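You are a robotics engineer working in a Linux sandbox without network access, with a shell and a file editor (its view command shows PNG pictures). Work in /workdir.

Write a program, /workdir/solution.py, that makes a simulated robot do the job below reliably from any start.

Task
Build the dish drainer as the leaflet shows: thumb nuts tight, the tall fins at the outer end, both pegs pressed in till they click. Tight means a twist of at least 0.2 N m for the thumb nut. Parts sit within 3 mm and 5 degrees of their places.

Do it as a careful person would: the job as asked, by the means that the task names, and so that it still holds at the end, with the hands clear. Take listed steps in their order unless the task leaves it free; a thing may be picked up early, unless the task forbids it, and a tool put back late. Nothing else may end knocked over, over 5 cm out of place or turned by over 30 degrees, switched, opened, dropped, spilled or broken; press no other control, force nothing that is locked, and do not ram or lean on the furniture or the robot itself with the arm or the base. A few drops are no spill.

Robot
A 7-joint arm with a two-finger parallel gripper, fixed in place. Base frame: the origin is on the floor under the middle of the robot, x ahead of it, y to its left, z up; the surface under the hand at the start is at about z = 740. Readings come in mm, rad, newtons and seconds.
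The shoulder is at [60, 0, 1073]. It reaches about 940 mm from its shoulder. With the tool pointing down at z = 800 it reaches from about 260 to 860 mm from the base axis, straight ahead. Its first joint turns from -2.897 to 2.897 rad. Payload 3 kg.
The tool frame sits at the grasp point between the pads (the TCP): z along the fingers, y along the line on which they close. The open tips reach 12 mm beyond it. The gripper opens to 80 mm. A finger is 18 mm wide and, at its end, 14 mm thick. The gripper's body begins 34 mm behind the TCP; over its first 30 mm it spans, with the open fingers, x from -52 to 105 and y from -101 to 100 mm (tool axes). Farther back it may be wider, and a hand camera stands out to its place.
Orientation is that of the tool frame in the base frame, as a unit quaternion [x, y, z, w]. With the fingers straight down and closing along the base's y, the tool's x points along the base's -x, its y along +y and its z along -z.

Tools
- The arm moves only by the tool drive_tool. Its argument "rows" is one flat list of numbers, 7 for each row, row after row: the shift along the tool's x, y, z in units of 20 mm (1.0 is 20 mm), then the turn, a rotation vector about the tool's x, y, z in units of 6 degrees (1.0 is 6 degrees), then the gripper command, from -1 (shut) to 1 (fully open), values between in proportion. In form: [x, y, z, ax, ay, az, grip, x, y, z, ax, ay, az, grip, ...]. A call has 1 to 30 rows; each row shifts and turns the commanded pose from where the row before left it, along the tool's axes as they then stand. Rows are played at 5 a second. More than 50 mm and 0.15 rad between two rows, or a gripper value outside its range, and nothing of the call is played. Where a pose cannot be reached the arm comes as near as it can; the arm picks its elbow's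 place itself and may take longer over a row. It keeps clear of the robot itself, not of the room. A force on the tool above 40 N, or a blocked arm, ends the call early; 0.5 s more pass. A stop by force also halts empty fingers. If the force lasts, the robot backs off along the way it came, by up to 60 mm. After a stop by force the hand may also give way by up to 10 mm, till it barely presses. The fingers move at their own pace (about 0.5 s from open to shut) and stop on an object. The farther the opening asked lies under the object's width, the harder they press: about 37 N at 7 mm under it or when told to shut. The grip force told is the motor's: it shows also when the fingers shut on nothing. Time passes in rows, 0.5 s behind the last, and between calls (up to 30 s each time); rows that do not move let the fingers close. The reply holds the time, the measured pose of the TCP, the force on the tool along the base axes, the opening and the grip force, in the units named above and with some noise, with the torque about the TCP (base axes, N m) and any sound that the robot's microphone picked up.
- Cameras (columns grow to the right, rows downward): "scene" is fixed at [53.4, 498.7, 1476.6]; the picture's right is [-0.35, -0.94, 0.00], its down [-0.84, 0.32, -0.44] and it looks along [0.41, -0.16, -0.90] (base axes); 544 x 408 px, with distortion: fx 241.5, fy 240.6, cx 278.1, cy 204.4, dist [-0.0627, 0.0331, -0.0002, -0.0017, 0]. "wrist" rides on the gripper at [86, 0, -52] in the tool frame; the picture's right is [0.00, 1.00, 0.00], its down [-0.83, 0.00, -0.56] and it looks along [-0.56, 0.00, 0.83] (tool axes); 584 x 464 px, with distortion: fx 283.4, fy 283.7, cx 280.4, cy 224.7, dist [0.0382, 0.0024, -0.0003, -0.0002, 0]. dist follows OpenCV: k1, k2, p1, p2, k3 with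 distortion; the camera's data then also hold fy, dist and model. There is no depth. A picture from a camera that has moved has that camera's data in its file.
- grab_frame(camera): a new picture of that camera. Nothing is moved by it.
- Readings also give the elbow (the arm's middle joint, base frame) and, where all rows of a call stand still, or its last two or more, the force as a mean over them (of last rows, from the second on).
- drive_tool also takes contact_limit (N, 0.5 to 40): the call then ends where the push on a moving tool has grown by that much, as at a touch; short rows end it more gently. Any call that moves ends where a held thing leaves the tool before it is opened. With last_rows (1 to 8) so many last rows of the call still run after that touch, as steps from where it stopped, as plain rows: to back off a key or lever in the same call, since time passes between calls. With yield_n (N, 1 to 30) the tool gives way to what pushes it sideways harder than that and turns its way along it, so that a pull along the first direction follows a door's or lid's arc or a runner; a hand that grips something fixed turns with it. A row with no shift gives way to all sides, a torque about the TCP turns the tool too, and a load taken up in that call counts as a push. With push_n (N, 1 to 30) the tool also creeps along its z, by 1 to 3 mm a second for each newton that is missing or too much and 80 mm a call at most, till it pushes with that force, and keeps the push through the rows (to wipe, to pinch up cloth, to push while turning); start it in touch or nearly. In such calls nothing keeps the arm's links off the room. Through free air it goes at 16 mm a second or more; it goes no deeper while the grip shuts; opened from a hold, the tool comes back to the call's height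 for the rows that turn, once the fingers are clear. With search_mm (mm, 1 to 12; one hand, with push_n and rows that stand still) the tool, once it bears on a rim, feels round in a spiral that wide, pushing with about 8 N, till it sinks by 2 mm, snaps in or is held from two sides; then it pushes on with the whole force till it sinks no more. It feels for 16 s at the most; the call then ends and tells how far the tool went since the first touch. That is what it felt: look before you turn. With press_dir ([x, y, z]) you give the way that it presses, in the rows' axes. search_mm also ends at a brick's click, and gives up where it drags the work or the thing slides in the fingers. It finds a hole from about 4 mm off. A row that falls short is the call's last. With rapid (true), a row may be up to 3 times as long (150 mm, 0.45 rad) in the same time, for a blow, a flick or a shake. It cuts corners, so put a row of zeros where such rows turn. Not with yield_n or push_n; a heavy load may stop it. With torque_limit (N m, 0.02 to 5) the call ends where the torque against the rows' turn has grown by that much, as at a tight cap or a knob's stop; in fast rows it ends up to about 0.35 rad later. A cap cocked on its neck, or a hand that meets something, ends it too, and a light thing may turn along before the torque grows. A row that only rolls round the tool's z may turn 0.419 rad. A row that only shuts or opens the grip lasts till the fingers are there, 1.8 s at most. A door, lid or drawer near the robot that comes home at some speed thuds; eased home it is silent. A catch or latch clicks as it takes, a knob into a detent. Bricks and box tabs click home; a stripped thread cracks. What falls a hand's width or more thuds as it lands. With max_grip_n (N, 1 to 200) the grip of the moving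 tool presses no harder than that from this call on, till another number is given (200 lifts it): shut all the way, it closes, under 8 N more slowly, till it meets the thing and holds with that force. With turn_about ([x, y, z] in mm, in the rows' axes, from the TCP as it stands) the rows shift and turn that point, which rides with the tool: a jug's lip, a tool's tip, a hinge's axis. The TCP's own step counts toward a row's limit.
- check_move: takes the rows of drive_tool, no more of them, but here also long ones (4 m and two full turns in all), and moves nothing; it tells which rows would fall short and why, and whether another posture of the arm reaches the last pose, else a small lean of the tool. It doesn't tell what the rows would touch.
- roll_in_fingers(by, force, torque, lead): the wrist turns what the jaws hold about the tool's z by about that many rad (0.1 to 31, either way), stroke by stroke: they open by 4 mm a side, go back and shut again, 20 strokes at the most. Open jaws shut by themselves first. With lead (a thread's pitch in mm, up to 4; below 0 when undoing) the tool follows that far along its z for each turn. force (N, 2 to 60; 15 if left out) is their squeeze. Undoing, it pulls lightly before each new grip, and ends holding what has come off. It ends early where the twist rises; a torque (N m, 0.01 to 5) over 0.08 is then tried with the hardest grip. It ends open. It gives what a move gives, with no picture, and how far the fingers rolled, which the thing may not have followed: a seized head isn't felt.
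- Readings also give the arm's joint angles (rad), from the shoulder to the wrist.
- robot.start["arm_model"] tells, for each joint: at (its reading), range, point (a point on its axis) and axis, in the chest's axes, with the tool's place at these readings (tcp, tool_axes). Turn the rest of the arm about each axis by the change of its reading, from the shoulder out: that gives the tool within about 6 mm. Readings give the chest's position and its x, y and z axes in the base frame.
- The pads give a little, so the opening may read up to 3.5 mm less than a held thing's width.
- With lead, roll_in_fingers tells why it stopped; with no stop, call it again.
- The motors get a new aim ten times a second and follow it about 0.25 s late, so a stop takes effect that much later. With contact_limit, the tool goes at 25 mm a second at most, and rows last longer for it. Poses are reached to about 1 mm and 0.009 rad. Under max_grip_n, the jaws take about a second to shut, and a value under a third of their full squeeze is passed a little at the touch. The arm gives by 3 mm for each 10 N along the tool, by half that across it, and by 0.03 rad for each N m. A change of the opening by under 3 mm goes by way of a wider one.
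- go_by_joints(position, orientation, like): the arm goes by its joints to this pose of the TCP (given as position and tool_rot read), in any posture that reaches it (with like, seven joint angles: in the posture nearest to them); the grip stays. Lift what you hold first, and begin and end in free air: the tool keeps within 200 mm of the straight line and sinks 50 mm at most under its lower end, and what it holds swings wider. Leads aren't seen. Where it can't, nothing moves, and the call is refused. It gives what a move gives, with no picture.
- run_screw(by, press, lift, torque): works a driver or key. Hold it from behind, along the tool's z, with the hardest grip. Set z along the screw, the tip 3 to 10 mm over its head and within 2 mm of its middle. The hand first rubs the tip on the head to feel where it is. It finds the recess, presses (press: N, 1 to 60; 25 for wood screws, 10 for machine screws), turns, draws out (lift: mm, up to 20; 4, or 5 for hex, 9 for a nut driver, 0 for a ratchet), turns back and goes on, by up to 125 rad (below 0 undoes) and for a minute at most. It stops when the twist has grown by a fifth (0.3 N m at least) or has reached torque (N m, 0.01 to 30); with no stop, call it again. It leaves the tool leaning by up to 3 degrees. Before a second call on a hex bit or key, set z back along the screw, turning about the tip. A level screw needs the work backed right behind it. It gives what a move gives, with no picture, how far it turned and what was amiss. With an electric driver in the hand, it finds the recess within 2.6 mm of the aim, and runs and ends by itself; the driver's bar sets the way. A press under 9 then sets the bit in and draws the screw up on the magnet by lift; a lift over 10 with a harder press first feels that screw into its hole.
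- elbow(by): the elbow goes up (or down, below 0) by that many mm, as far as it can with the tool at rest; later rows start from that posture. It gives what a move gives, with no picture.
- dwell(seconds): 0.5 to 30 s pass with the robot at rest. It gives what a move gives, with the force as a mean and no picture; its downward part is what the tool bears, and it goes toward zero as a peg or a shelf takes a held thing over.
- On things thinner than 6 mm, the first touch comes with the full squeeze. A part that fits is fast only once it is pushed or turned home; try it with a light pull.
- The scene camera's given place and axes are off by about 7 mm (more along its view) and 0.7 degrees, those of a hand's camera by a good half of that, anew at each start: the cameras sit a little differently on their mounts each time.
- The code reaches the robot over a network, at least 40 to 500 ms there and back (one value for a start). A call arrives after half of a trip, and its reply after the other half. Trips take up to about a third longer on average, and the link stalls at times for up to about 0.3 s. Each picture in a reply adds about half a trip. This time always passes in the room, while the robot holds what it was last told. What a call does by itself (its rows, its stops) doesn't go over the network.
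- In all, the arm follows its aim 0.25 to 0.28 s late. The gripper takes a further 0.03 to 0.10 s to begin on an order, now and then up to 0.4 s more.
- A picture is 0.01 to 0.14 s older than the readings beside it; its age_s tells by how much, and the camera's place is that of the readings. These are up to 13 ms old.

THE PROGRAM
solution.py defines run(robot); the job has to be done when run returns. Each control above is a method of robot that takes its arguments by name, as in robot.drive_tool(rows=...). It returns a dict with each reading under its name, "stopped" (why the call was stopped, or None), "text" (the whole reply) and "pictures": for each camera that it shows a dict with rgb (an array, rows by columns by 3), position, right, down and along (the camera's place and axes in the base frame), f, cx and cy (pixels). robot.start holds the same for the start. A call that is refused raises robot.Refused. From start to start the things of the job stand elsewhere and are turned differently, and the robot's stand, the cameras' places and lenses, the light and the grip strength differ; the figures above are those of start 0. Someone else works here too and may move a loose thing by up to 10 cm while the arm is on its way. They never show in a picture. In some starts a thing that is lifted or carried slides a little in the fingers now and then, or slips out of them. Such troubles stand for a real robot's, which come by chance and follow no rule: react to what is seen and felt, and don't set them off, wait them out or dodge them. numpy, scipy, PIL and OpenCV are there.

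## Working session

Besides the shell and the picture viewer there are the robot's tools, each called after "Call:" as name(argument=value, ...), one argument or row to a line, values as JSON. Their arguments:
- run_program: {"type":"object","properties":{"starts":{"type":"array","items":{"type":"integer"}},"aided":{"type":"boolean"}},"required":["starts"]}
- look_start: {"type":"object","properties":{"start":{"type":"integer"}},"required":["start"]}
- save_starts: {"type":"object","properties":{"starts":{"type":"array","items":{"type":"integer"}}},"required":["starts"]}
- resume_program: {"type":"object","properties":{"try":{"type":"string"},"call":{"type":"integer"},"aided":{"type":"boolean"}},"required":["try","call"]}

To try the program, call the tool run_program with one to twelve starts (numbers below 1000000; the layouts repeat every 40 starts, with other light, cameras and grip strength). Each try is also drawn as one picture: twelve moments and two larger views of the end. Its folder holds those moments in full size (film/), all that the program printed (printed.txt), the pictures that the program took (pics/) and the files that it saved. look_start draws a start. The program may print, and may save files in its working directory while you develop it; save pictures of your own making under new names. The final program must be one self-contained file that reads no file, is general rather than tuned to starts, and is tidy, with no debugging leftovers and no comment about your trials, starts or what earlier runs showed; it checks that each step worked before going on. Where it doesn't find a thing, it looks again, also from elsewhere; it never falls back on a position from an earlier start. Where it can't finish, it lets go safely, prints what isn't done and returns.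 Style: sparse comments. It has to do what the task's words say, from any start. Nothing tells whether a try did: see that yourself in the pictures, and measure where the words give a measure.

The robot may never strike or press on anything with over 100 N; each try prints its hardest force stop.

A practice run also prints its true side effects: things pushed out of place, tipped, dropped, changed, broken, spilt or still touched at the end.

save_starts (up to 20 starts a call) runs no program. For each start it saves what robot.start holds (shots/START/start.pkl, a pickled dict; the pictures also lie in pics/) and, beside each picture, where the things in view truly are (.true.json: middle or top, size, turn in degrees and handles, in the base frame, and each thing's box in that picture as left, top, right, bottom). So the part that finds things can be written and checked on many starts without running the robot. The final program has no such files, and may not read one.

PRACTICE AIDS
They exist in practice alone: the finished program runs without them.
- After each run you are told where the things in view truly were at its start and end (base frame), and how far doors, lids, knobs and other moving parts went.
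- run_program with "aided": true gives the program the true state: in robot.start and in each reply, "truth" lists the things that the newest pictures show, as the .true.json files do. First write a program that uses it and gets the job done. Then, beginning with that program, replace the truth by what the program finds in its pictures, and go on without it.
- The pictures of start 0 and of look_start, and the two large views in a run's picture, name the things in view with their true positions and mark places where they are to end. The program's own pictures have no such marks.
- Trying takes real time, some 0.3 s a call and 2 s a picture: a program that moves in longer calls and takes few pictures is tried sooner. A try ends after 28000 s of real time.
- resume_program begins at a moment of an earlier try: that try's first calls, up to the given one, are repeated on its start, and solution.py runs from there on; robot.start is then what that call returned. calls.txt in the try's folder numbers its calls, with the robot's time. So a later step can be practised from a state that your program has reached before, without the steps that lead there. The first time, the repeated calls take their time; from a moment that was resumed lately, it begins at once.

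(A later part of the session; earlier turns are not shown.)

```bash
cd /workdir; cat src/g_plan.py
```

```text
HEADROOM = 140.0


def gap(points, boxes):
    """The least distance between the points and the boxes; negative if a point is inside."""
    low, high = boxes.min((0, 1)) - 30, boxes.max((0, 1)) + 30
    for axis in (2, 0, 1):
        points = points[(points[:, axis] > low[axis]) & (points[:, axis] < high[axis])]
    out = abs(points[:, None] - boxes.mean(1)) - (boxes[:, 1] - boxes[:, 0]) / 2
    return (norm(np.maximum(out, 0), axis=2) + np.minimum(out.max(2), 0)).min(initial=30.0)


def lowest(pose, boxes):
    return pose[2, 3] + (boxes * pose[2, :3]).min(1).sum(1).min()


def finger_boxes(opening):
    return np.array([[(-9, side * opening / 2, -36), (9, side * (opening / 2 + 14), 12)] for side in (1, -1)])


def finger_gap(points, opening):
    sideways = abs(points[:, 1]) + FLARE * np.clip(points[:, 2] + 6, -25, 0)
    return gap(np.c_[points[:, 0], sideways, points[:, 2]], finger_boxes(opening)[:1])


def standoff(scene, tool):
    """The pose from which the tool comes in along its own axis."""
    return tool @ frame(z=-np.clip(scene.table + HEADROOM - tool[2, 3], 64, 125))


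class Room:
    """The free space around the known parts, leaving out the one that is handled."""

    def __init__(self, scene, without=None):
        self.scene, self.table, self.without = scene, scene.table, without
        self.cloud = np.vstack([np.zeros((0, 3))]
                               + [part.skin for part in scene.parts if part is not without])
        self.cloud = self.cloud[self.cloud[:, 2] > scene.table + 2]
        self.tall = cKDTree(self.cloud[self.cloud[:, 2] > scene.table + 60])
        self.cells = {}

    def around(self, tool):
        middle = tool[:3, 3] - 90 * tool[:3, 2]
        cell = tuple(np.round(middle / 40))
        if cell not in self.cells:
            self.cells[cell] = self.cloud[norm(self.cloud - 40 * np.array(cell), axis=1) < 230]
        return self.cells[cell]

    def gaps(self, tool, opening, load=None, margin=1.0):
        """The room left to the fingers and the load, and to the rest of the hand and the arm."""
        near = lowest(tool, finger_boxes(opening)) - self.table + 2
        far = lowest(tool, BODY_BOXES) - self.table
        joints = posture(tool, margin) if min(near, far) > 0 else None
        if joints is None:
            return -99.0, -99.0
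        points = carry(inv(tool), self.around(tool))
        near = min(near, finger_gap(points, opening))
        if load is not None:
            pose, box = tool @ load[0], np.array([[load[1].low, load[1].high]])
            near = min(near, gap(carry(inv(pose), self.cloud), box), lowest(pose, box) - self.table)
        elbow, wrist, hub, _ = joints
        links = np.array([hub, wrist, 0.8 * wrist + 0.2 * elbow, 0.6 * wrist + 0.4 * elbow])
        arm = min(self.tall.query(links, distance_upper_bound=110)[0].min(), links[:, 2].min() - self.table)
        return near, min(far, gap(points, BODY_BOXES), arm - 70)

    def crowding(self, tool, opening):
        """A cost for the lack of room on the way in to this pose, and for an awkward wrist."""
        cost = 0.0
        for pose in (tool, standoff(self.scene, tool), tool @ frame(z=-40), tool @ frame(z=-16)):
            fingers, body = self.gaps(pose, opening)
            if fingers < 0.3 or body < 3:
                return np.inf
            cost = max(cost, 6 * ramp(fingers, 5, 0) ** 2 + 6 * ramp(body, 22, 0) ** 2)
        return cost + abs(to_polar(tool)[3] - 20) / 400 + angle(tool[:3, 2], -UP) / 25

    def route(self, start, goal, opening, load=None):
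        """Poses that swing round the robot, as low as the things on the way allow."""
        a, b = unwound(start), unwound(goal)
        level = max(a[2], b[2], self.table + (HEADROOM + 12 if load is None else 0))
        stride, swing = (42, 7.5) if load is None else (26, 6)
        best, most = None, -np.inf
        for extra, radius in sorted(itertools.product(range(0, 351, 25), (900, 680, 560, 440)),
                                    key=lambda way: way[0] - way[1] / 4):
            stops = [a, a.copy(), b.copy(), b]
            for stop in stops[1:3]:
                stop[1:3] = min(stop[1], radius), level + extra
            poses = []
            for p, q in zip(stops, stops[1:]):
                length = norm((q - p)[:3] * (np.radians(max(p[1], q[1])), 1, 1))
                turn = norm((q - p)[3:] + (q - p)[0] * np.eye(3)[0])
                count = int(np.ceil(max(length / stride, turn / swing)))
                poses += [from_polar(*(p + (q - p) * (i + 1) / count)) for i in range(count)]
            spare = np.inf
            for pose in poses:
                near = min(norm(pose[:3, 3] - end[:3, 3]) for end in (start, goal))
                spare = min(spare, min(self.gaps(pose, opening, load, 0.0)) - min(20, 2 + near / 4))
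                if spare <= most:
                    break
            if spare >= 0:
                return poses or [goal]
            if spare > most:
                best, most = poses, spare
        return best if most > -15 else None

    def sweep(self, tool):
        """A range through which the upright hand may turn here, as wide as there is room for."""
        turns = np.arange(-90.0, 171.0, 5.0)
        room = np.array([self.gaps(from_polar(*to_polar(tool)[:3], turn), 34)[1] for turn in turns])
        for margin, enough in ((18, 120), (14, 90), (10, 55), (7, 35), (4, 15)):
            ends = np.flatnonzero(np.diff(np.r_[False, room > margin, False])).reshape(-1, 2)
            low, high = max(turns[ends - (0, 1)], key=np.ptp, default=(0, 0))
            if high - low >= enough:
                spare = max(0, high - low - 180) / 2
                return low + spare, high - spare
        raise Failed('there is no room to turn a nut')


class Grip:
    """A way to hold a part. The tool may come in askew: the closing fingers then turn the part."""

    def __init__(self, pose, approach, width, opening, cost):
        self.pose, self.approach = pose, approach
        self.width, self.opening, self.cost = width, opening, cost


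def pinches(kind):
    """Each spot to grip by: the part's rest, the place, heading and width, and the ways to come in.

    A way is the play of the fingers, and the angles by which they lean and are turned.
    """
    def leaning(play, slant):
        return [(play, slant, 0), (play, -slant, 0)]

    square, flat = [(14, 0, 0), (6, 0, 0)], resting(kind, 90)
    plate = leaning(8, 6) + leaning(22, 18) + leaning(30, 33)
    if kind == 'rail':
        return [(resting(kind, 0, roll), (x, 0, 0), 0, 22 if roll == 90 else 20, square + leaning(16, 20))
                for roll in (0, 90, 180) for x in (0, 27, -27, 54, -54, 84, -84)]
    if kind == 'nut':
        return [(resting(kind, pitch), (x, 0, 0), 0, 24.5, square) for pitch in (0, 90, 180) for x in (0, 5, -5)]
    if kind in FIN_HEIGHTS:
        height = FIN_HEIGHTS[kind]
        edge = [(frame(), (0, y, height - 3 * (height > 80) - y * y / 270), 90, 10,
                 [(8, 0, 0), (3.5, 0, 0)] + plate + leaning(40, 45)) for y in (0, 25, -25, 48, -48)]
        foot = [(flat, (0.5 - height / 2, 0, 0), 0, 68.4, [(7.6, 0, 0)] + leaning(9, 12))]
        return edge + foot + [(flat, (0, 0, 0), 90, height, [(14, 0, 0)] + leaning(17, 25))] * (height < 70)
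    if kind == 'holder':
        wall = [(16, 0, 0), (24, 0, 26), (24, 0, -26)] + leaning(24, 15)
        return ([(resting(kind, pitch), (x, 0, z), 0, 58, [(18, 0, 0), (8, 0, 0)])
                 for pitch, z in ((0, 70), (90, 88), (180, 70)) for x in (0, 25, -25)]
                + [(frame(), (48.5, y, 74), 90, 3, wall) for y in (0, 8, -8)]
                + [(resting(kind, 0, 90), (x, -37, 28), 90, 3, wall[:1]) for x in (48.5, -48.5)])
    if kind == 'divider':
        return [(frame(), (0, 0, 94), 90, 5, square + plate)] + [
            (flat, (x, 0, 0), 0, 50, square + leaning(18, 20)) for x in (43, 0)]
    return [(frame(), (0, 0, 112), 0, 16.8, square + leaning(20, 20)),
            (flat, (50, 0, 0), 0, 16.8, square)] + [(flat, (x, 0, 0), 0, 15, square) for x in (30, 0, -30)]


@functools.lru_cache(None)
def grips(kind):
    skin, found = SHAPES[kind].skin, []
    for (rest, (x, y, z), yaw, width, ways), back, pitch in itertools.product(
            pinches(kind), (0, 180), (0, 12, -12, 24, -24, 36, -36, 48, -48)):
        ground = 3.0 if np.ptp(skin @ rest[2, :3]) > 12 else 1.2
        tips = 12 * np.cos(np.radians(pitch)) + 9 * np.sin(np.radians(abs(pitch)))
        spot, tool = inv(rest) @ frame(x, y, max(z, ground + tips), yaw + back), frame(pitch=pitch) @ HAND_DOWN
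        if gap(carry(inv(spot @ tool), skin), BODY_BOXES) < 4:
            continue
        for rank, (play, slant, turn) in enumerate(ways):
            approach = spot @ frame(yaw=turn) @ tool @ frame(roll=slant)
            cost = abs(pitch) / 9 + np.hypot(x, y) / 20 + abs(slant + turn) / 4 + 1.5 * (rank > 0)
            if finger_gap(carry(inv(approach), skin), width + play) > 0.3:
                found.append(Grip(spot @ tool, approach, width, width + play, cost))
    return found


class Stop:
    """A pose, on another part or in the room, in which a held part may be let go."""

    def __init__(self, base, pose, engage=0.0, cost=0.0, rest=None, lean=0.0):
        self.base, self.pose, self.engage, self.cost, self.lean = base, pose, engage, cost, lean
        self.rest = pose if rest is None else rest
        self.final = base is not None and base.kind == 'slab'

    def place(self, pose):
        return pose if self.base is None else self.base.pose @ pose


def seat_stops(slab, kind, seat):
    """Ways to reach a seat, by the lean of the part and the height at which sliding in ends."""
    ways = {'nut': [(0, 5.7)], 'peg': [(0, 5.4)], 'divider': [(0, 0), (0, 10)],
            'short fin': [(0, 0), (3, 0.5), (5, 1.5), (7, 3), (9, 4), (11, 4)]}.get(kind, [(0, 0)])
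    return [Stop(slab, seat @ frame(z=16 + height, pitch=lean) @ frame(z=-16) @ twin,
                 ENGAGE[kind] - height, rank, seat, lean)
            for rank, (lean, height) in enumerate(ways) for twin in twins(kind)]


def rim_stops(holder, kind):
    """A fin that is held by its foot can be stood up across the holder's rim."""
    return [Stop(holder, frame(x, 0, 82) @ twin) for x in (-34, 34) for twin in twins(kind)]


def free_patches(room):
    """A few roomy points on the table, within easy reach."""
    grid = np.array([from_polar(azimuth, radius, 0, 0)[:2, 3]
                     for azimuth in range(-60, 121, 2) for radius in range(320, 700, 15)])
    inside = np.array([cv2.pointPolygonTest(room.scene.border, tuple(point), True) for point in grid])
    space, headroom = (cKDTree(cloud[:, :2]).query(grid)[0] for cloud in (room.cloud, room.tall.data))
    merit = np.minimum(space, 60) + 0.3 * np.minimum(headroom, 220) + np.minimum(inside, 50)
    merit[(inside < 10) | (space < 25)] = 0
    for _ in range(5):
        if merit.max() > 0:
            best = grid[merit.argmax()]
            merit[norm(grid - best, axis=1) < 100] = 0
            yield best


def relay_stops(room, kind):
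    """Where a part can be set down to be taken with another grip."""
    scene, stops = room.scene, []
    for stand, (fitting, x, z) in itertools.product(scene.of('stand'), STAND_SLOTS):
        if kind == fitting:
            stops += [Stop(stand, frame(x, 0, z) @ twin, 12 if kind == 'peg' else 18) for twin in twins(kind)]
    for holder in scene.loose('holder'):
        if kind in FIN_HEIGHTS and holder.pose[2, 2] > 0.999:
            stops += rim_stops(holder, kind)
    for patch, (pitch, roll) in itertools.product(free_patches(room), RESTS[kind]):
        if kind in ('peg', 'divider') and not pitch:
            continue
        # A nut is too low to be turned a full quarter in one grip, and is left to tip the rest.
        for yaw, short in itertools.product(range(0, 360, 30), (0, 17, -17) if kind == 'nut' else (0,)):
            place = frame(*patch, scene.table, yaw)
            stops.append(Stop(None, place @ resting(kind, pitch + short, roll), 0, abs(short) / 4,
                              place @ resting(kind, pitch, roll) if short else None))
    free, others = [], {}
    for stop in stops:
        if stop.base not in others:
            others[stop.base] = cKDTree(np.vstack(
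                [part.skin for part in scene.parts if part not in (stop.base, room.without)]))
        skin = carry(stop.place(stop.pose), SHAPES[kind].skin[::5])
        if others[stop.base].query(skin, distance_upper_bound=9)[0].min() > 9:
            free.append(stop)
    return free


class Planner:
    """Chooses the grips, and the relays between them, that bring a part to one of its last stops."""

    def __init__(self, scene, part, last_stops):
        self.room, self.kind, self.known = Room(scene, part), part.kind, {}
        self.last_stops = sorted(last_stops, key=lambda stop: stop.cost)
        self.grips = sorted(grips(part.kind), key=lambda grip: grip.cost)

    def remember(self, key, compute):
            self.known[key] = compute()

    def crowding(self, tool, opening):
        if tool[2, 2] > 0.01 or abs(tool[2, 1]) > 0.6:
            return np.inf
        key = (*np.round(tool[:3].ravel(), 2) + 0.0, opening)
        return self.remember(key, lambda: self.room.crowding(tool, opening))

    def can_grip(self, pose):
        return any(self.crowding(pose @ twin @ grip.approach, grip.opening) < np.inf
                   for grip in self.grips for twin in twins(self.kind))

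    def best_grip(self, pose, relays):
        """The least cost of going on from a pose with so many relays, the grip, and the pose to grip."""
        best, poses = (np.inf, None, None), [pose @ twin for twin in twins(self.kind)]
        for grip in self.grips:
            if grip.cost + 14 * relays >= best[0]:
                break
            if self.known.get((grip, relays)) == np.inf:
                continue
            for twin in poses:
                cost = grip.cost + self.crowding(twin @ grip.approach, grip.opening)
                if cost + 14 * relays < best[0]:
                    cost += self.remember((grip, relays), lambda: self.best_stop(grip.pose, grip, relays)[0])
                    best = min(best, (cost, grip, twin), key=lambda way: way[0])
        return best

    def onward(self, relays):
        """The relay stops from which the part can go on, the least costly first."""
        stops = self.remember('stops', lambda: relay_stops(self.room, self.kind))
        costs = [stop.cost + self.remember((stop.place(stop.rest).tobytes(), relays), lambda: self.best_grip(
            stop.place(stop.rest), relays)[0]) for stop in stops]
        return sorted((way for way in zip(costs, stops) if way[0] < np.inf), key=lambda way: way[0])

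    def best_stop(self, hold, grip, relays):
        """The least cost of going on with the part in the hand, and where to take it."""
        if relays:
            ways = self.remember(relays, lambda: self.onward(relays - 1))
        else:
            ways = [(stop.cost, stop) for stop in self.last_stops]
        best = np.inf, None
        for cost, stop in ways:
            if cost + 3 * relays >= best[0]:
                break
            cost += self.crowding(stop.place(stop.pose) @ hold, release(self.kind, grip, stop))
            best = min(best, (cost, stop), key=lambda way: way[0])
        return best


def release(kind, grip, stop):
    """How far the fingers open at a stop."""
    return min(grip.opening, grip.width + (3.5 if kind in FIN_HEIGHTS and stop.final else 9))


def press_spot(room, part, shift):
    """A pose in which the shut fingers touch the part's top and have room for the shift, if any."""
    skin = part.skin
    spots = part.middle[:2] + np.vstack([(0, 0), ring(0, 0, 14, 6), ring(0, 0, 30, 10)])
    for spot, turn in itertools.product(spots, (20, 65, -25, 110, -70, 155, 0, 45, -45, 90)):
        distances = norm(skin[:, :2] - spot, axis=1)
        if distances.min() < 4:
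            tool = from_polar(*to_polar(frame(*spot))[:2], skin[distances < 13, 2].max() + 12, turn)
            if all(room.crowding(shifted(tool, share * shift), 0) < np.inf for share in spaced(0, 1, 0.25)):
                return tool
    return None


def plan_drag(scene, part):
    """Where to press on a part, and the shift that takes it to the most room."""
    room, skin = Room(scene, part), part.skin
    solid, plan = cKDTree(room.cloud), cKDTree(room.cloud[:, :2])
    shifts = []
    for bearing in range(0, 360, 15):
        contacts = np.sum(solid.query(skin[::4])[0] < 3)
        for length in range(10, 121, 10):
            shift = frame(yaw=bearing)[:3, 0] * length
            if np.sum(solid.query(skin[::4] + shift)[0] < 3) > contacts + 0.02 * len(skin[::4]):
                break
            middle = part.middle + shift
            space = min(plan.query((skin[::4] + shift)[:, :2])[0].min(), 30)
            outside = min(0, cv2.pointPolygonTest(scene.border, tuple(middle[:2]), True))
            far = max(0, abs(norm((middle - SHOULDER)[:2]) - 520) - 160)
            shifts.append((space + (outside - far) / 3 - length / 20, shift))
    for _, shift in sorted(shifts, key=lambda way: -way[0]):
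        tool = press_spot(room, part, shift)
        if tool is not None:
            return tool, shift
    raise Failed(f'no way was found to pick up the {part.kind}')
```

```bash
cd /workdir; cat src/h_job.py | head -330
```

```text
STEPS = ([('rail', frame(RAIL_MIDDLE, y)) for y in RAIL_SIDES]
         + [('nut', frame(x, y, RAIL_HEIGHT)) for x, y in STUDS]
         + [('tall fin', frame(RAIL_MIDDLE + x, 0, 1.5)) for x in NOTCHES[:3]]
         + [('short fin', frame(RAIL_MIDDLE + x, 0, 1.5)) for x in NOTCHES[3:]]
         + [('holder', frame(*FRAME)), ('divider', frame(*FRAME, 3.3))]
         + [('peg', frame(x, y, -12)) for x, y in SOCKETS])
THREAD_PITCH = 1.0
SNUG, FIRM, TIGHT = 0.1, 0.36, 0.24
TAPS = np.array([frame(yaw=137.5 * i)[:3, 0] * 0.6 * np.sqrt(i) for i in range(1, 13)])


class Scout:
    """Travelling and looking: keeps the scene up to date."""

    def __init__(self, robot):
        self.arm, self.scene = Arm(robot), Scene()
        self.slab = self.held = self.grip = self.in_hand = None
        self.last_seen, self.counts, self.slab_lost = {}, collections.Counter(), False

    def travel(self, goal):
        arm, load = self.arm, self.held and (self.in_hand, self.held.shape)
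        for _ in range(3):
            poses = Room(self.scene, self.held).route(arm.aim, goal, max(arm.opening, arm.width), load)
            if poses:
                break
            note('  WARN no route', to_polar(arm.aim).round(), to_polar(goal).round())  #dbg
            self.back_off()
        else:
            raise Setback('there is no free way')
        arrived = arm.go(*poses, step=49, turn=8.5, still=1)
        self.check_hold()
        if not arrived or norm((arm.pose - goal)[:3, 3]) > 12:
            note('  travel', arm.stopped, (arm.pose - goal)[:3, 3])  #dbg
            self.back_off()
            raise Setback('the arm was stopped on its way')

    def back_off(self):
        arm = self.arm
        arm.aim = arm.pose
        if arm.aim[2, 3] < self.scene.table + 300:
            arm.rise(30, step=15, contact_limit=15)

    def check_hold(self):
        arm = self.arm
        if self.held and (arm.width < 0.3 * self.grip.width or 'left the tool' in (arm.stopped or '')):
            part, self.held = self.held, None
            note('  LOST', arm.pose[:3, 3], arm.stopped, arm.heard)  #dbg
            part.pose = arm.pose @ self.in_hand
            self.forget(part)
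            arm.aim = arm.pose
            arm.rise(max(20, self.scene.table + HEADROOM + 12 - arm.pose[2, 3]), step=20)
            raise Setback(f'the {part.kind} slipped out of the fingers')

    def forget(self, part):
        self.scene.parts.remove(part)
        self.last_seen[part.kind] = np.r_[part.middle[:2], self.scene.table + 20]

    def look(self):
        view = self.arm.look()
        if self.held:
            self.held.pose = view.carried[self.held] = view.tool @ self.in_hand
        return view

    def look_from(self, poses, count=9):
        views, room = [], Room(self.scene, self.held)
        if not self.held:
            self.arm.opening = 80
        for pose in poses:
            if len(views) < count and min(room.gaps(pose, 80)) > 20:
                with contextlib.suppress(Setback):
                    self.travel(pose)
                    views.append(self.look())
        return views

    def look_over(self, point, distance=310):
        ways = ((-55, 30), (0, 12), (55, 30), (0, 48), (25, 52), (-25, 52), (110, 30))
        return self.look_from([looking_at(point, heading(point - SHOULDER) + turn, slant, distance + further)
                               for further in (0, 70) for turn, slant in ways], 3)

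    def survey(self):
        scene, views, start = self.scene, [], to_polar(self.arm.aim)
        self.arm.go(from_polar(*start[:3], np.clip(start[3], -80, 150)))
        bearings = sorted(range(-45, 100, 28), reverse=bool(start[0] > 25))
        for radius, lean in ((440, 10), (520, -5), (380, 0)):
            views += self.look_from([from_polar(b, radius, 1090, 0, 0, lean) for b in bearings])
            if views:
                scene.balance(views)
                self.slab = spot_slab(scene, views)
            if self.slab:
                break
            bearings.reverse()
        else:
            raise Failed('the slab was not found')
        scene.parts = [self.slab]
        leaflet = spot_leaflet(scene, views, self.slab)
        scene.parts.append(leaflet)
        top = self.slab.pose[:3, 3]
        for ways in (((-70, 29, 280), (0, 6, 270), (0, 52, 270), (70, 29, 280)),
                     ((100, 25, 320), (35, 45, 300), (-35, 15, 300), (-100, 25, 320))):
            views += self.look_from([looking_at(top, heading(top - SHOULDER) + turn, *way)
                                     for turn, *way in ways])
            if calibrate(scene, self.slab, views) > 0.75:
                break
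        else:
            raise Failed('the slab could not be measured')
        scene.settle(leaflet, views)
        note('mount', untwist(inv(CAMERA_MOUNT) @ scene.mount), 'table', scene.table, len(views))  #dbg
        take_stock(scene, views, top, 620)
        self.find_all()
        scene.border = cv2.convexHull(np.float32(np.vstack([part.skin[:, :2] for part in scene.parts])))

    def forget_what_is_gone(self, views, suspects=None):
        """Drops the loose things that are no longer in their places; tells if there were any."""
        scene = self.scene
        gone = [part for part in suspects or scene.parts if part.kind in ENGAGE and part.seat is None
                and part is not self.held and is_gone(scene, part, views)]
        for tray in scene.of('rack') + scene.of('stand'):
            load = [part for part in scene.parts if part.kind in ENGAGE and part.seat is None
                    and (abs(carry(inv(tray.pose), part.middle)) < tray.shape.high)[:2].all()]
            if set(load) & set(gone):
                gone = list(dict.fromkeys(gone + load + [tray]))
        for part in gone:
            note('  GONE', part.kind, part.middle)  #dbg
            self.forget(part)
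        return bool(gone)

    def find_fallen(self, kind, views, place, enough):
        """Searches the pictures for a part that may lie anyhow, and makes sure from close by."""
        scene = self.scene
        guess, likeness = spot_fallen(scene, views, kind, place, 190)
        if likeness < LIKE:
            return False
        scene.parts.append(guess)
        close = self.look_over(guess.middle, 190 + 0.3 * norm(guess.shape.high - guess.shape.low))
        scene.parts.remove(guess)
        part, likeness = spot_fallen(scene, close or views, kind, guess.middle, 40)
        if likeness > enough:
            part.stray = True
            scene.parts.append(part)
        return likeness > enough

    def find(self, kind):
        """Looks from ever more places for a missing thing, first where it was last seen."""
        scene, middle = self.scene, to_polar(self.slab.pose)[0]
        places = [from_polar(middle + turn, radius, scene.table, 0)[:3, 3] for radius, turn in
                  ((700, 25), (700, 0), (720, -25), (680, -45), (400, -40), (350, 0), (400, 40), (650, 50))]
        last = self.last_seen.get(kind)
        if last is not None:
            places = [last] + sorted(places, key=lambda place: norm(place - last))
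        for enough, place in itertools.product((0.7, 0.55), places):
            views, count = self.look_over(place), len(scene.of(kind))
            if not views:
                continue
            fallen = last is not None and kind in ENGAGE
            if fallen:
                self.measure(self.slab, *scene.best_views(self.slab, views, 1))
            found = fallen and self.find_fallen(kind, views, place, enough)
            changed = self.forget_what_is_gone(views)
            if changed or not fallen:
                take_stock(scene, views, place, 280)
            if found or changed or len(scene.of(kind)) > count:
                return
        raise Failed(f'a {kind} was not found')

    def find_all(self):
        for _ in range(25):
            missing = list(filter(self.scene.lacks, STOCK))
            if not missing:
                return
            self.find(missing[0])
        raise Failed('the parts could not be told apart')

    def measure(self, base, view):
        """Corrects the pose of the slab or another base; False if it had to be looked for elsewhere."""
        scene, before, play = self.scene, base.pose, 1 if base is self.slab else 5
        scene.fit(base, [view], before, play * np.array([0.4, 0.4, 0.02, 0.01, 0.01, 0.15]))
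        share, count = scene.support(base, [view])
        note('  ' + base.kind, untwist(inv(before) @ base.pose).round(1)[[0, 1, 5]], '%.2f %d' % (share, count))  #dbg
        self.follow_slab()
        if count <= 30 or share > (0.6 if base is self.slab else 0.25):
            return True
        if base is not self.slab:
            self.forget(base)
            raise Setback(f'the {base.kind} has been moved')
        self.relocate_slab()
        return False

    def follow_slab(self):
        for part in self.scene.parts:
            if part.seat is not None:
                part.pose = self.slab.pose @ part.seat

    def relocate_slab(self):
        scene, slab = self.scene, self.slab
        views = self.look_over(slab.middle + 30 * UP, 380)
        others, scene.parts = scene.parts, []
        rough = spot_slab(scene, views)
        scene.parts = others
        trials = [(0.54, slab.pose)]
        for pose in [slab.pose] + ([rough.pose] if rough else []):
            for span, turn in ((12, 4), (2, 1)):
                slab.pose = pose
                self.follow_slab()
                likeness, pose = scene.settle(slab, views, span, turn), slab.pose
            trials.append((likeness, pose))
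        likeness, slab.pose = max(trials, key=lambda trial: trial[0])
        self.follow_slab()
        note('  WARN slab relocated', slab.middle, '%.2f' % likeness)  #dbg
        self.slab_lost = likeness < 0.55
        if self.slab_lost:
            raise (Setback if self.held else Failed)('the slab was lost')


class Hand(Scout):
    """Picking parts up and setting them down."""

    def aim_at(self, part, grip):
        """Measures the part afresh, and returns the pose of the tool for the grip."""
        view = self.look()
        before = part.pose  #dbg
        if self.forget_what_is_gone([view], [part] if self.counts['alarms'] > 1 else None):
            self.counts['alarms'] += 1
            self.arm.go(standoff(self.scene, part.pose @ grip.approach), step=15)
            raise Setback('something has been moved')
        self.scene.refine(part, [view])
        note('  seen %.2f' % self.scene.likeness(part, [view]), untwist(inv(before) @ part.pose).round(1))  #dbg
        return part.pose @ grip.approach

    def pick(self, part, grip):
        arm, tool = self.arm, part.pose @ grip.approach
        note('pick', part.kind, part.middle, 'w', grip.width, 'at', grip.pose[:3, 3].round(), 'tool', to_polar(tool)[3:].round(), 'cost %.0f' % grip.cost)  #dbg
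        arm.opening = max(grip.opening, 56)
        try:
            self.travel(standoff(self.scene, tool))
        except Setback:
            grip.cost += 6
            raise
        tool = self.aim_at(part, grip)
        arm.opening = grip.opening
        if arm.go(tool @ frame(z=-36), step=5, still=1, contact_limit=8):
            tool = self.aim_at(part, grip)
            arm.go(tool @ frame(z=-32), tool, step=4, contact_limit=6)
        arrived = norm((arm.pose - tool)[:3, 3]) < 3
        if arrived:
            arm.jaws(0)
        note('  width', arm.width, arm.force, untwist(inv(tool) @ arm.pose).round(1), arm.stopped)  #dbg
        # A part that leans on something may stand askew in the fingers until it is lifted.
        most = grip.opening - 2 if part.stray else grip.width + 1.9
        if arrived and max(1, grip.width - 2.9) < arm.width < most:
            offset = untwist(inv(arm.pose) @ tool) * (1, 0, 1, 0, 1, 0)
            self.held, self.grip, self.in_hand = part, grip, twist(offset) @ inv(grip.pose)
            wary = {'contact_limit': 4 if part.kind in ROUND else 10} if part.stray else {}
            free = arm.rise(28, step=7, **wary)
            self.check_hold()
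            free = free and arm.force[2] > -3.5 and arm.rise(30, step=15)
            self.check_hold()
            note('  lifted', free, arm.width, arm.force) if part.stray else 0  #dbg
            if free and abs(arm.width - grip.width + 0.5) < 2.4:
                return
            arm.go(tool, step=4, contact_limit=8)
        self.let_go(grip.opening)
        self.forget(part)
        self.counts['misses'] += 1
        grip.cost += 3
        raise Setback(f'the {part.kind} could not be picked up')

    def press_along(self, tool, shifts, force=5):
        """Presses the shut fingers on what is under them at this pose, and slides them on."""
        arm = self.arm
        arm.opening = 56
        self.travel(standoff(self.scene, tool))
        arm.jaws(0, 10)
        arm.go(tool @ frame(z=-20), step=12)
        arm.go(tool @ frame(z=8), step=2, contact_limit=3)
        note('  touch', (arm.pose - tool)[:3, 3], arm.force)  #dbg
        arm.go(*[shifted(arm.aim, shift) for shift in shifts], step=min(4.2, 1 + norm(shifts[0]) / 8), push_n=force)
        note('  dragged', (arm.pose - tool)[:3, 3], arm.force, arm.stopped)  #dbg
        arm.rise(70, step=10)

    def drag(self, part):
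        """Draws a part that cannot be gripped into the open."""
        tool, shift = plan_drag(self.scene, part)
        note('drag', part.kind, part.middle.round(), 'at', tool[:3, 3].round(), 'by', shift.round())  #dbg
        self.press_along(tool, [shift])
        part.pose, self.counts['misses'] = shifted(part.pose, shift), 0
        self.forget(part)

    def nudge(self, part):
        """Presses a peg home, or draws a fin that has stuck leaning upright and rocks it down."""
        shifts = np.zeros((8, 3))
        if part.kind in FIN_HEIGHTS:
            upright = (19 - FIN_HEIGHTS[part.kind]) * part.pose[:3, 2] * (1, 1, 0)
            shifts = upright + np.outer((0, -1.5, 1.5, -1, 1, 0), self.slab.pose[:3, 0])
        tool = press_spot(Room(self.scene, part), part, shifts[0])
        note('  WARN nudge', part.kind, shifts[0], tool is not None)  #dbg
        if tool is None:
            raise Setback(f'there is no room to press on the {part.kind}')
        self.press_along(tool, shifts, 20 if part.kind == 'peg' else 5)

    def let_go(self, opening, stop=None):
        arm = self.arm
        arm.jaws(opening)
        self.held = None
        if stop and stop.lean:
            # A fin that went in leaning can stick so; the finger tips brush it upright.
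            pivot = rigid(stop.base.pose[:3, :3], arm.aim[:3, 3] + 30 * UP)
            arm.go(pivot @ frame(pitch=0.75 * stop.lean) @ inv(pivot) @ arm.aim, turn=1.5, contact_limit=8)
        arm.go(arm.aim @ frame(z=-24), step=6)
        arm.go(arm.aim @ frame(z=-40), step=20, still=2)

    def tool_for(self, stop, height=0.0):
        return shifted(stop.place(stop.pose) @ inv(self.in_hand), height * UP)

    def height_over(self, stop):
        return self.arm.pose[2, 3] - self.tool_for(stop)[2, 3]

    def is_down(self, stop):
        self.check_hold()
        note('  down', (self.arm.pose - self.tool_for(stop))[:3, 3].round(1), self.arm.force, (self.arm.stopped or '')[8:40])  #dbg
        slack = 15.0 if stop.base is None else 2.0 if self.held.kind == 'nut' else 3.5
        return self.height_over(stop) < slack

    def lower(self, stop):
        self.arm.rise(-self.height_over(stop) - 2.5, step=2 if stop.engage > 8 else 1.2, contact_limit=5)
        return self.is_down(stop)

    def is_on_rim(self, stop):
        return self.height_over(stop) > stop.engage - 4
```

```bash
cd /workdir; cat src/h_job.py | tail -n +331; cat src/x_common.py src/y_dev.py; cat tmp/sm.py
```

```text
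    def tap_around(self, stop, offsets):
        """Tries places around the aim; dragging a long part over the rim would turn it in the fingers."""
        error = self.height_over(stop) - stop.engage
        if self.held.kind == 'peg' and abs(error) > 1.8:
            # The picture fixes the tip but for its distance, which the touch now tells.
            ray = self.arm.pose[:3, :3] @ (self.in_hand - self.scene.mount)[:3, 3]
            self.in_hand = shifted(self.in_hand, -error / ray[2] * ray @ self.arm.pose[:3, :3])
            note('  WARN tip', error)  #dbg
        for offset in offsets:
            if self.held.kind == 'rail' and not self.is_on_rim(stop):
                break
            self.arm.rise(4, step=4)
            self.arm.go(shifted(self.tool_for(stop, self.height_over(stop)), offset))
            if self.lower(stop):
                return True
        return False

    def push_down(self, stop, rows, **options):
        down = [float(value) for value in -self.arm.aim[2, :3]]
        self.arm.play([np.zeros(6)] * rows, press_dir=down, **options)
        note('  search' if 'search_mm' in options else '  push')  #dbg
        return self.is_down(stop)

    def work_in(self, stop, scale):
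        kind = self.held.kind
        taps = scale * TAPS * (0.6 if kind in ('rail', 'nut') else 1)
        if kind in ('nut', 'peg', 'divider'):
            return self.tap_around(stop, taps)
        if kind in FIN_HEIGHTS:
            across = stop.base.pose[:3, 1 if self.is_on_rim(stop) else 0]
            taps = np.outer((0, -0.7, 0.7, -1.2), scale * across)
        if self.tap_around(stop, taps[:6]):
            return True
        for _ in range(2):
            if kind == 'rail' and not self.is_on_rim(stop) and self.push_down(stop, 20, push_n=10, yield_n=2):
                return True
            if self.push_down(stop, 5, push_n=8, search_mm=3):
                return True
            if self.is_on_rim(stop):
                break
        return False

    def slide_in(self, stop):
        """Lowers the held part at a stop, feeling for the opening if it catches."""
        for scale in (1.0, 1.4, 1.8):
            self.travel(self.tool_for(stop, stop.engage + 28))
            view = self.look()
            self.scene.fit_held(self.held, view)
            self.in_hand = inv(view.tool) @ self.held.pose
            if stop.base and not self.measure(stop.base, view):
                continue
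            for height in (14, 8, 4):
                self.arm.go(self.tool_for(stop, stop.engage + height), step=6, turn=2)
                self.check_hold()
            if self.lower(stop) or self.lower(stop) or stop.engage and self.work_in(stop, scale):
                return
            self.arm.rise(stop.engage + 20 - self.height_over(stop), step=5)
            self.check_hold()
        raise Setback(f'the {self.held.kind} did not go in')

    def press(self):
        arm = self.arm
        arm.heard = ''
        for _ in range(16):
            arm.rise(-1.3, step=0.7)
            note('  press', arm.force[2], arm.heard)  #dbg
            if 'snap' in arm.heard or 'click' in arm.heard:
                return
            self.check_hold()
            if arm.force[2] > 26:
                break
        arm.rise(30, step=3)
        raise Setback('the peg did not click')

    def set_down(self, stop):
        part = self.held
        note('  to', stop.base and stop.base.kind, stop.place(stop.pose)[:3, 3].round(), 'up', stop.pose[2, :3].round(1), 'tool', to_polar(self.tool_for(stop))[3:].round())  #dbg
        self.slide_in(stop)
        if stop.final and part.kind == 'peg':
            self.press()
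        unsure = stop.base is None and (stop.rest is not stop.pose or self.height_over(stop) > 3.5)
        self.let_go(release(part.kind, self.grip, stop), stop)
        part.pose, part.stray = stop.place(stop.rest), True
        if unsure:
            self.forget(part)

    def put_aside(self):
        """Sets the held part down anywhere, best where it stands upright."""
        part = self.held
        stops = relay_stops(Room(self.scene, part), part.kind)
        for stop in stops:
            stop.cost += 10 * (1 - stop.rest[2, 2])
        _, stop = Planner(self.scene, part, stops).best_stop(inv(self.in_hand), self.grip, 0)
        if stop is None:
            raise Failed(f'there is no room to put the {part.kind} down')
        self.set_down(stop)

    def bring(self, parts, stops):
        """Takes one of the parts to one of the stops or a relay further; returns the part if it is there."""
        planners = [Planner(self.scene, part, stops) for part in parts]
        for relays in range(4):
            options = [(*planner.best_grip(part.pose, relays), part, planner)
                       for part, planner in zip(parts, planners)]
            _, grip, pose, part, planner = min(options, key=lambda option: option[0])
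            if grip:
                part.pose = pose
                stop = planner.best_stop(grip.pose, grip, relays)[1]
                note('plan', relays) if relays else 0  #dbg
                self.pick(part, grip)
                self.set_down(stop)
                return None if relays else part
        raise NoWay(f'no way was found to pick up the {parts[0].kind}')


class Job(Hand):
    """The steps of the leaflet."""

    def open_steps(self):
        return [(kind, seat) for kind, seat in STEPS if not any(part.seat is seat for part in self.scene.parts)]

    def move_holder(self, fin):
        """Brings the holder to where a fin that lies flat can be stood up on its rim."""
        scene, stops = self.scene, []
        holder, = scene.of('holder')
        home = holder.pose
        for stop in relay_stops(Room(scene, holder), 'holder'):
            if stop.pose[2, 2] > 0.99:
                holder.pose = stop.pose
                planner = Planner(scene, fin, rim_stops(holder, fin.kind))
                stop.cost = min(grip.cost + planner.best_stop(grip.pose, grip, 0)[0]
                                for grip in planner.grips if grip.width > 60)
                stops.append(stop)
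        holder.pose = home
        note('move holder', sorted(round(min(s.cost, 99)) for s in stops)[:5])  #dbg
        self.counts['holder moves'] += bool(self.bring([holder], stops))

    def stroke(self, start, span, limit, sink=0.0):
        """Turns the nut by one stroke and goes back; tells if the twist reached the limit."""
        arm, light = self.arm, limit == SNUG
        arm.jaws(0, 9)
        if not light:
            arm.jaws(0)
        if abs(arm.width - 24.8) > 2.5:
            raise Setback('the nut is not on its stud')
        free = arm.roll(span if light else min(span, 60), 20 if light else 3, sink, torque_limit=limit)
        reached = not free and 'torque grew' in arm.stopped
        note('  stroke', limit, '%.0f' % (to_polar(start)[3] - to_polar(arm.pose)[3]), arm.width, arm.force, arm.torque[2], (arm.stopped or '')[8:50])  #dbg
        arm.jaws(34)
        arm.roll(to_polar(arm.aim)[3] - to_polar(start)[3], 23.9)
        arm.go(start)
        return reached

    def screw(self, nut):
        """Runs a nut down its stud, twists it firmly, and tests that it is tight."""
        arm = self.arm
        stud = to_polar(nut.pose @ frame(z=16) @ HAND_DOWN)[:3]
        low, high = Room(self.scene, nut).sweep(from_polar(*stud, 0))
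        start, span = from_polar(*stud, high), high - low
        arm.opening = 36
        self.travel(shifted(start, 45 * UP))
        for height in (25, 12):
            arm.go(shifted(start, height * UP), step=10)
        try:
            arm.go(start, step=3, contact_limit=6)
            note('  sweep', low, high, (arm.pose - start)[:3, 3], arm.stopped)  #dbg
            if arm.pose[2, 3] > start[2, 3] + 3:
                raise Setback('something is in the way of a nut')
            for turned in np.arange(0, 3200, span):
                if self.stroke(start, span, SNUG, THREAD_PITCH * span / 360 + (turned < 300)):
                    self.stroke(start, span, FIRM)
                    self.stroke(start, span, FIRM)
                    if self.stroke(start, span, TIGHT):
                        return
            raise Setback('a nut did not get tight')
        finally:
            self.let_go(36)

    def judge(self, part, views):
        """The misfit of a part in its seat, infinite if it is not seen, and whether it has stuck."""
        scene, seat, fin = self.scene, self.slab.pose @ part.seat, part.kind in FIN_HEIGHTS
        likeness = scene.fit_seated(part, views, seat)
        offset = untwist(inv(seat) @ part.pose)
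        note('  sits', part.kind, offset.round(1), '%.2f' % likeness)  #dbg
        if likeness < (0.55 if fin else 0.35) or part.kind == 'holder' and scene.is_reversed(part, views):
            return np.inf, False
        return misfit(part, seat), fin and (offset[2] > 1.8 or abs(offset[4]) > 2.8)

    def check(self, part, views):
        """Makes sure that a part is in its seat, if in doubt from close by; else its step is open again."""
        error, stuck = self.judge(part, views)
        for again in range(4):
            if not stuck and (again or error < 0.9):
                break
            if again:
                with contextlib.suppress(Setback):
                    self.nudge(part)
            views = self.look_over(part.middle, 230)
            self.scene.settle(self.slab, views, 1, 0.3)
            self.follow_slab()
            error, stuck = self.judge(part, views)
        self.follow_slab()
        if error > 0.9:
            note('  WARN not seated', part.kind)  #dbg
            self.forget(part)

    def finish(self, part, seat):
        """Fastens and checks a part that has been put in its seat."""
        part.seat = seat
        self.follow_slab()
        try:
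            if part.kind == 'nut':
                self.screw(part)
            view = self.look()
            self.measure(self.slab, view)
            self.check(part, [view])
        except (Failed, Setback):
            self.forget(part)
            raise

    def lies_in(self, part, seat):
        """Whether a part is in a seat, or so nearly that it can be brought home there."""
        pose = self.slab.pose @ seat
        if part.kind in ROUND:
            return norm((part.middle - pose[:3, 3])[:2]) < 4 and abs(part.pose[2, 2]) > 0.9
        return misfit(part, pose) < (3 if part.kind in FIN_HEIGHTS else 1.2)

    def make_way(self, part):
        """Changes things so that a part for which no plan was found can be brought to its seat."""
        if self.forget_what_is_gone(self.look_over(part.middle)):
            return
        rim_may_help = part.kind in FIN_HEIGHTS and self.scene.loose('holder') and not self.counts['holder moves']
        if rim_may_help and Planner(self.scene, part, []).can_grip(part.pose):
            self.move_holder(part)
        else:
            self.drag(part)

    def attempt(self, kind, seat):
        if self.held:
            self.put_aside()
        if self.slab_lost:
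            self.relocate_slab()
        self.find_all()
        loose = self.scene.loose(kind)
        there = [part for part in loose if self.lies_in(part, seat)]
        parts = there or [part for part in loose if part.stray] or loose
        self.counts['second tries'] += bool(there)
        if there and self.counts['second tries'] % 3:
            note('  WARN there', kind)  #dbg
            if kind == 'peg':
                self.nudge(there[0])
            return self.finish(there[0], seat)
        if self.counts['misses'] > 2 and parts[0].stray and not there:
            return self.drag(parts[0])
        try:
            part = self.bring(parts, seat_stops(self.slab, kind, seat))
        except NoWay:
            return None if there else self.make_way(parts[0])
        if part:
            self.finish(part, seat)

    def install(self, kind, seat):
        self.counts.clear()
        for _ in range(16):
            try:
                self.attempt(kind, seat)
            except Setback as setback:
                print(f'Trying again: {setback}.')
                note('  SETBACK', setback)  #dbg
            if any(part.seat is seat for part in self.scene.parts):
                return
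        raise Failed(f'the {kind} could not be put in its place')

    def inspect(self):
        """Looks the drainer over once more for parts that have been pushed out of place."""
        views = [view for x in (-60, 120) for view in self.look_over(carry(self.slab.pose, (x, 0, 45)))]
        self.scene.settle(self.slab, views, 2, 1)
        self.follow_slab()
        for part in list(self.scene.parts):
            if part.seat is not None and part.kind not in ('rail', 'nut', 'peg'):
                self.check(part, self.scene.best_views(part, views, 3))

    def give_up(self):
        with contextlib.suppress(Failed, Setback):
            if self.held:
                self.put_aside()
        if self.held:
            self.arm.rise(self.scene.table - self.arm.pose[2, 3], step=4, contact_limit=4)
            self.let_go(self.grip.opening)


def run(robot):
    robot = Spy(robot)  #dbg
    grips.cache_clear()
    job = Job(robot)
    try:
        job.survey()
        for _ in range(3):
            for kind, seat in job.open_steps():
                job.install(kind, seat)
            job.inspect()
            if not job.open_steps():
                print('The drainer is built.')
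                return
    except (Failed, Setback, robot.Refused) as trouble:
        print(f'Stopped: {trouble}.')
        job.give_up()
    print('Not done:', ', '.join(kind for kind, _ in job.open_steps()))
KINDS={'drainer slab':'slab','notched rail':'rail','tall plate fin':'tall fin','short plate fin':'short fin','cutlery holder':'holder','cutlery divider':'divider','drying peg':'peg','thumb nut':'nut','peg holder':'stand','fin holder':'rack'}
def true_parts(things):
    out=[]
    for t in things:
        k=KINDS.get(t['name'])
        if k: out.append(Part(k,frame(t['centre'][0],t['centre'][1],t['foot_top_z'][0]+(17 if k=='slab' else 0),t.get('yaw',0))))
    return out
def overlay(scene,view,parts=None,k=2):
    im=cv2.resize(view.rgb[:,:,::-1].astype(np.uint8),None,fx=k,fy=k,interpolation=cv2.INTER_CUBIC)
    for part in (scene.parts if parts is None else parts):
        _,px,n=scene.outline(part,view)
        if not len(px): continue
        off,st=view.nearest_edges(px,n,2)
        for p,o,s in zip(px,off,st):
            cv2.circle(im,tuple(int(a) for a in np.round((p*k+(k-1)/2)*16)),10*k,(0,255,0) if abs(o)<1 and s>2.5 else (255,0,255),-1,cv2.LINE_AA,4)
    return im[::-1,::-1].copy()
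import pickle,traceback,time
np.set_printoptions(suppress=True,precision=1,linewidth=200)
SPY=None
def note(*a): print('%4.0f'%(SPY.last['time_s'] if SPY else 0),*[round(float(x),2) if isinstance(x,(float,np.floating)) else x for x in a],file=LOG,flush=True)
LOG=open('log.txt','w') if 'lib' not in globals().get('__mode__','') else None
class Spy:
    def __init__(s,robot):
        global SPY; SPY=s
        s.r=robot; s.start=robot.start; s.Refused=robot.Refused; s.n=0; s.last=robot.start; s.truth=robot.start.get('truth',[])
    def __getattr__(s,name):
        f=getattr(s.r,name)
        def call(**kw):
            o=f(**kw); s.n+=1
            if 'position' in o: s.last=o
            if 'truth' in o: s.truth=o['truth']
            if o.get('stopped') and not any(w in o['stopped'] for w in('as much as was asked','torque grew','left the tool','it sank')): note('  WARN STOP',name,{k:v for k,v in kw.items() if k!='rows'},o['stopped'][:160],o['force'])
            if o.get('heard'): note('  HEARD',o['heard'])
            s.reply=o
            return o
        return call
_look=Hand.look
def look(self):
    v=_look(self); r=self.arm.robot; n=r.n
    o={**r.last,**r.reply,'mount':self.scene.mount,'tint':self.scene.tint,'parts':[(p.kind,p.pose,p.seat) for p in self.scene.parts],'held':self.scene.parts.index(self.held) if self.held else None}
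    pickle.dump(o,open('p%04d.pkl'%n,'wb')); note('  [p%04d]'%n)
    return v
Hand.look=look
_run=run
def run(robot):
    try: _run(robot)
    except Exception: note(traceback.format_exc()); print(traceback.format_exc()[-600:])
    note('END')
import sys,glob,re
nums=lambda s:[float(x) for x in re.findall(r'-?\d+\.?\d*',s)]
for d in sorted(sum([glob.glob('/workdir/runs/%s*'%a) for a in sys.argv[1:]],[])):
    try: L=open(d+'/log.txt').read().splitlines()
    except: print(d,'no log'); continue
    print('==',d.split('/')[-1],L[-1].strip())
    cur=''; n=0; pic=''; rec=False
    for i,l in enumerate(L):
        w=l.split()
        if '[p' in l: pic=w[1][3:6]
        if ' pick ' in l: cur=' '.join(w[2:4]).split('[')[0][:7]; n=0
        bad=any(k in l for k in('GONE','LOST','travel','Error','File "','WARN','FAILED','move holder',' rack ' if i>35 else '@@')) or ('HEARD' in l and 'snap' not in l and 'thud' not in l)
        if 'SETBACK' in l and 'slipped' not in l and 'moved' not in l: bad=True
        if 'LOST' in l: l=('drop ' if 'DROPPED' in ''.join(L[i-3:i]) else 'SLIP ')+l[l.index('['):l.index(']')+1]; l=w[0]+' '+l
        if 'fallen' in l and 'fallen' not in ''.join(L[i+1:i+6]): bad=True
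        if ' to ' in l and 'slab' not in l: bad=True
        if 'found' in l and i>35: bad=True
        if 'down [' in l: n+=1; bad=n==5
        if 'sits' in l:
            v=nums(l.split('[')[1]); bad=max(map(abs,v[:6]))>2.4 or v[6]<0.5
        if 'in hand' in l:
            v=nums(l.split('hand')[1]); bad=len(v)==11 and (max(v[:5])<0.45 or max(map(abs,v[5:]))>2.5)
        if '  slab [' in l: v=nums(l.split('[')[1]); bad=max(map(abs,v[:2]))>1.5 or v[3]<0.6
        if 'seen' in l: v=nums(l.split('seen')[1]); bad=v[0]<0.55 or max(map(abs,v[1:]))>3
        if bad: print('  ',cur,pic,re.sub(r'\.(?=[ \]])','',re.sub(' +',' ',l)).replace('-0 ','0 ')[:130])
```

```bash
cd /workdir; grep -n "travel" runs/028_start123/log.txt | head -3; awk '$1>=1235 && $1<=1330' runs/028_start123/log.txt | cut -c1-220 | head -80; ls runs/028_start123 | grep -v pkl; head -c 1500 runs/028_start123/calls.txt
```

```text
340:1253   travel None [-2.  35.  12.6]
343:1255   travel None [-1.5 35.5 25.7]
346:1258   travel None [-25.1  42.2  55.9]
1238   [p0723]
1238   in hand 1.00 0.95 0.90 0.92 0.83 [ 0.2 -0.1 -0.  -0.1  0.2 -0. ]
1238   slab [0.1 0.1 0. ] 0.97 186
1245   down [ 0.7  0.  -2.1] [ 1.1 -0.4  2.6] 
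1249   [p0731]
1249   slab [-0.1 -0.  -0. ] 0.98 222
1249   sits short fin [-1.4  1.3  0.3 -0.   0.7 -0.3] 0.89
1249 pick holder [ 694.4 -393.2  781.4] w 58 at [ 0.  0. 70.] tool [22. -0. -0.] cost 0
1253   travel None [-2.  35.  12.6]
1254   SETBACK the arm was stopped on its way
1254 pick holder [ 694.4 -393.2  781.4] w 58 at [ 0.  0. 70.] tool [22. -0. -0.] cost 0
1255   travel None [-1.5 35.5 25.7]
1257   SETBACK the arm was stopped on its way
1257 pick holder [ 694.4 -393.2  781.4] w 58 at [25.  0. 70.] tool [22. -0. -0.] cost 1
1258   travel None [-25.1  42.2  55.9]
1259   SETBACK the arm was stopped on its way
1259 pick holder [ 694.4 -393.2  781.4] w 58 at [-25.   0.  70.] tool [22. -0. -0.] cost 1
1260   travel None [-24.7  42.8  65.4]
1261   SETBACK the arm was stopped on its way
1261 pick holder [ 694.4 -393.2  781.4] w 58 at [25.  0. 70.] tool [23. -0. -0.] cost 1
1262   travel None [24.  35.5 81.4]
1264   SETBACK the arm was stopped on its way
1264 pick holder [ 694.4 -393.2  781.4] w 58 at [-25.   0.  70.] tool [23. -0. -0.] cost 1
1264   travel None [23.5 35.7 96.3]
1265   SETBACK the arm was stopped on its way
1265 pick holder [ 694.4 -393.2  781.4] w 58 at [ 0.  0. 70.] tool [22. -0. -0.] cost 2
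1267   travel None [ -0.6  41.3 105.8]
1268   SETBACK the arm was stopped on its way
1268 pick holder [ 694.4 -393.2  781.4] w 58 at [ 0.  0. 70.] tool [22. -0. -0.] cost 2
1269   travel None [ -0.1  43.  115.4]
1270   SETBACK the arm was stopped on its way
1270 pick holder [ 694.4 -393.2  781.4] w 58 at [ 0.  0. 70.] tool [ 22.   5. -11.] cost 1
1272   travel None [  1.3   0.5 -17.7]
1274   SETBACK the arm was stopped on its way
1274 pick holder [ 694.4 -393.2  781.4] w 58 at [ 0.  0. 70.] tool [ 22.   5. -11.] cost 1
1276   [p0751]
1276   seen 0.68 [ 0.7 -0.8 -0.1 -0.  -0.  -0.3]
1278   [p0753]
1278   seen 0.61 [-0.3 -0.2 -0.1 -0.  -0.   0.1]
1282   width 57.7 [ 0.2 -0.7  0.2] [ 0.1  0.   0.5 -0.1 -0.1 -0. ] None
1285   to slab [ 582. -132.  757.] up [0. 0. 1.] tool [107.  12.   3.]
1290   [p0759]
1290   in hand 0.60 0.57 0.51 0.53 0.45 [-0.1 -0.  -0.   0.  -0.3  0. ]
1290   slab [-0.1  0.5  0. ] 0.88 136
1295   down [ 0.3 -0.   7.7] [-0.4 -0.1  0.4] in row 5: the force on the tool 
1296   down [0.6 0.4 7.3] [-0.3  0.6 -0.3] in row 3: the force on the tool 
1300   down [-0.6  0.4  6.7] [ 0.5  0.2 -1.4] in row 5: the force on the tool 
1303   down [ 0.6 -0.4  7.9] [1.1 0.3 0.7] in row 5: the force on the tool 
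1307   down [ 0.8  0.6 -0.3] [0.7 0.2 0.8] in row 8: the force on the tool 
1311   WARN TEST forget ('holder', 0)
1317   [p0778]
1320   [p0780]
1323   [p0782]
1323   slab [ 0.  -0.1  0. ] 0.62 288
1323   fallen holder [ 582. -132.  799.] up [-0.  0. 10.] 0.84 0.89
calls.txt
film
film.png
log.txt
pics
printed.txt
solution.py
1 0.8 s drive_tool
2 4.5 s drive_tool
3 4.6 s grab_frame
4 6.9 s drive_tool
5 7.0 s grab_frame
6 9.3 s drive_tool
7 9.5 s grab_frame
8 11.8 s drive_tool
9 11.9 s grab_frame
10 14.2 s drive_tool
11 14.3 s grab_frame
12 16.7 s drive_tool
13 16.8 s grab_frame
14 25.7 s drive_tool
15 25.8 s grab_frame
16 29.2 s drive_tool
17 29.3 s grab_frame
18 31.8 s drive_tool
19 31.9 s grab_frame
20 35.0 s drive_tool
21 35.1 s grab_frame
22 67.6 s drive_tool
23 67.7 s grab_frame
24 72.4 s drive_tool
25 72.5 s grab_frame
26 75.3 s drive_tool
27 76.4 s drive_tool
28 78.0 s drive_tool
29 79.3 s drive_tool
30 81.5 s drive_tool
31 81.6 s grab_frame
32 83.4 s drive_tool
33 84.2 s drive_tool
34 85.0 s drive_tool
35 89.8 s drive_tool
36 90.9 s drive_tool
37 92.3 s drive_tool
38 93.7 s drive_tool
39 93.8 s grab_frame
40 100.6 s drive_tool
41 100.7 s grab_frame
42 105.4 s drive_tool
43 105.5 s grab_frame
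44 108.3 s drive_tool
45 109.4 s drive_tool
46 110.8 s drive_tool
47 112.0 s drive_tool
48 118.8 s drive_tool
49 121.3 s drive_tool
50 121.4 s grab_frame
51 123.0 s drive_tool
52 123.8 s drive_tool
53 124.6 s drive_tool
54 129.5 s drive_tool
55 130.5 s drive_tool
56 132.0 s drive_tool
57 133.4 s drive_tool
58 138.8 s drive_tool
59 139.0 s grab_frame
60 141.7 s drive_tool
61 141.8 s grab_frame
62 144.5 s drive_tool
63 144.6 s grab_frame
64 162.8 s drive_tool
65 162.9 s grab_frame
66 165.7 s drive_tool
67 165.8 s grab_frame
68 168.6 s drive_tool
69 168.7 s grab_frame
70 175.7 s grab_frame
71 180.2 s driv
```

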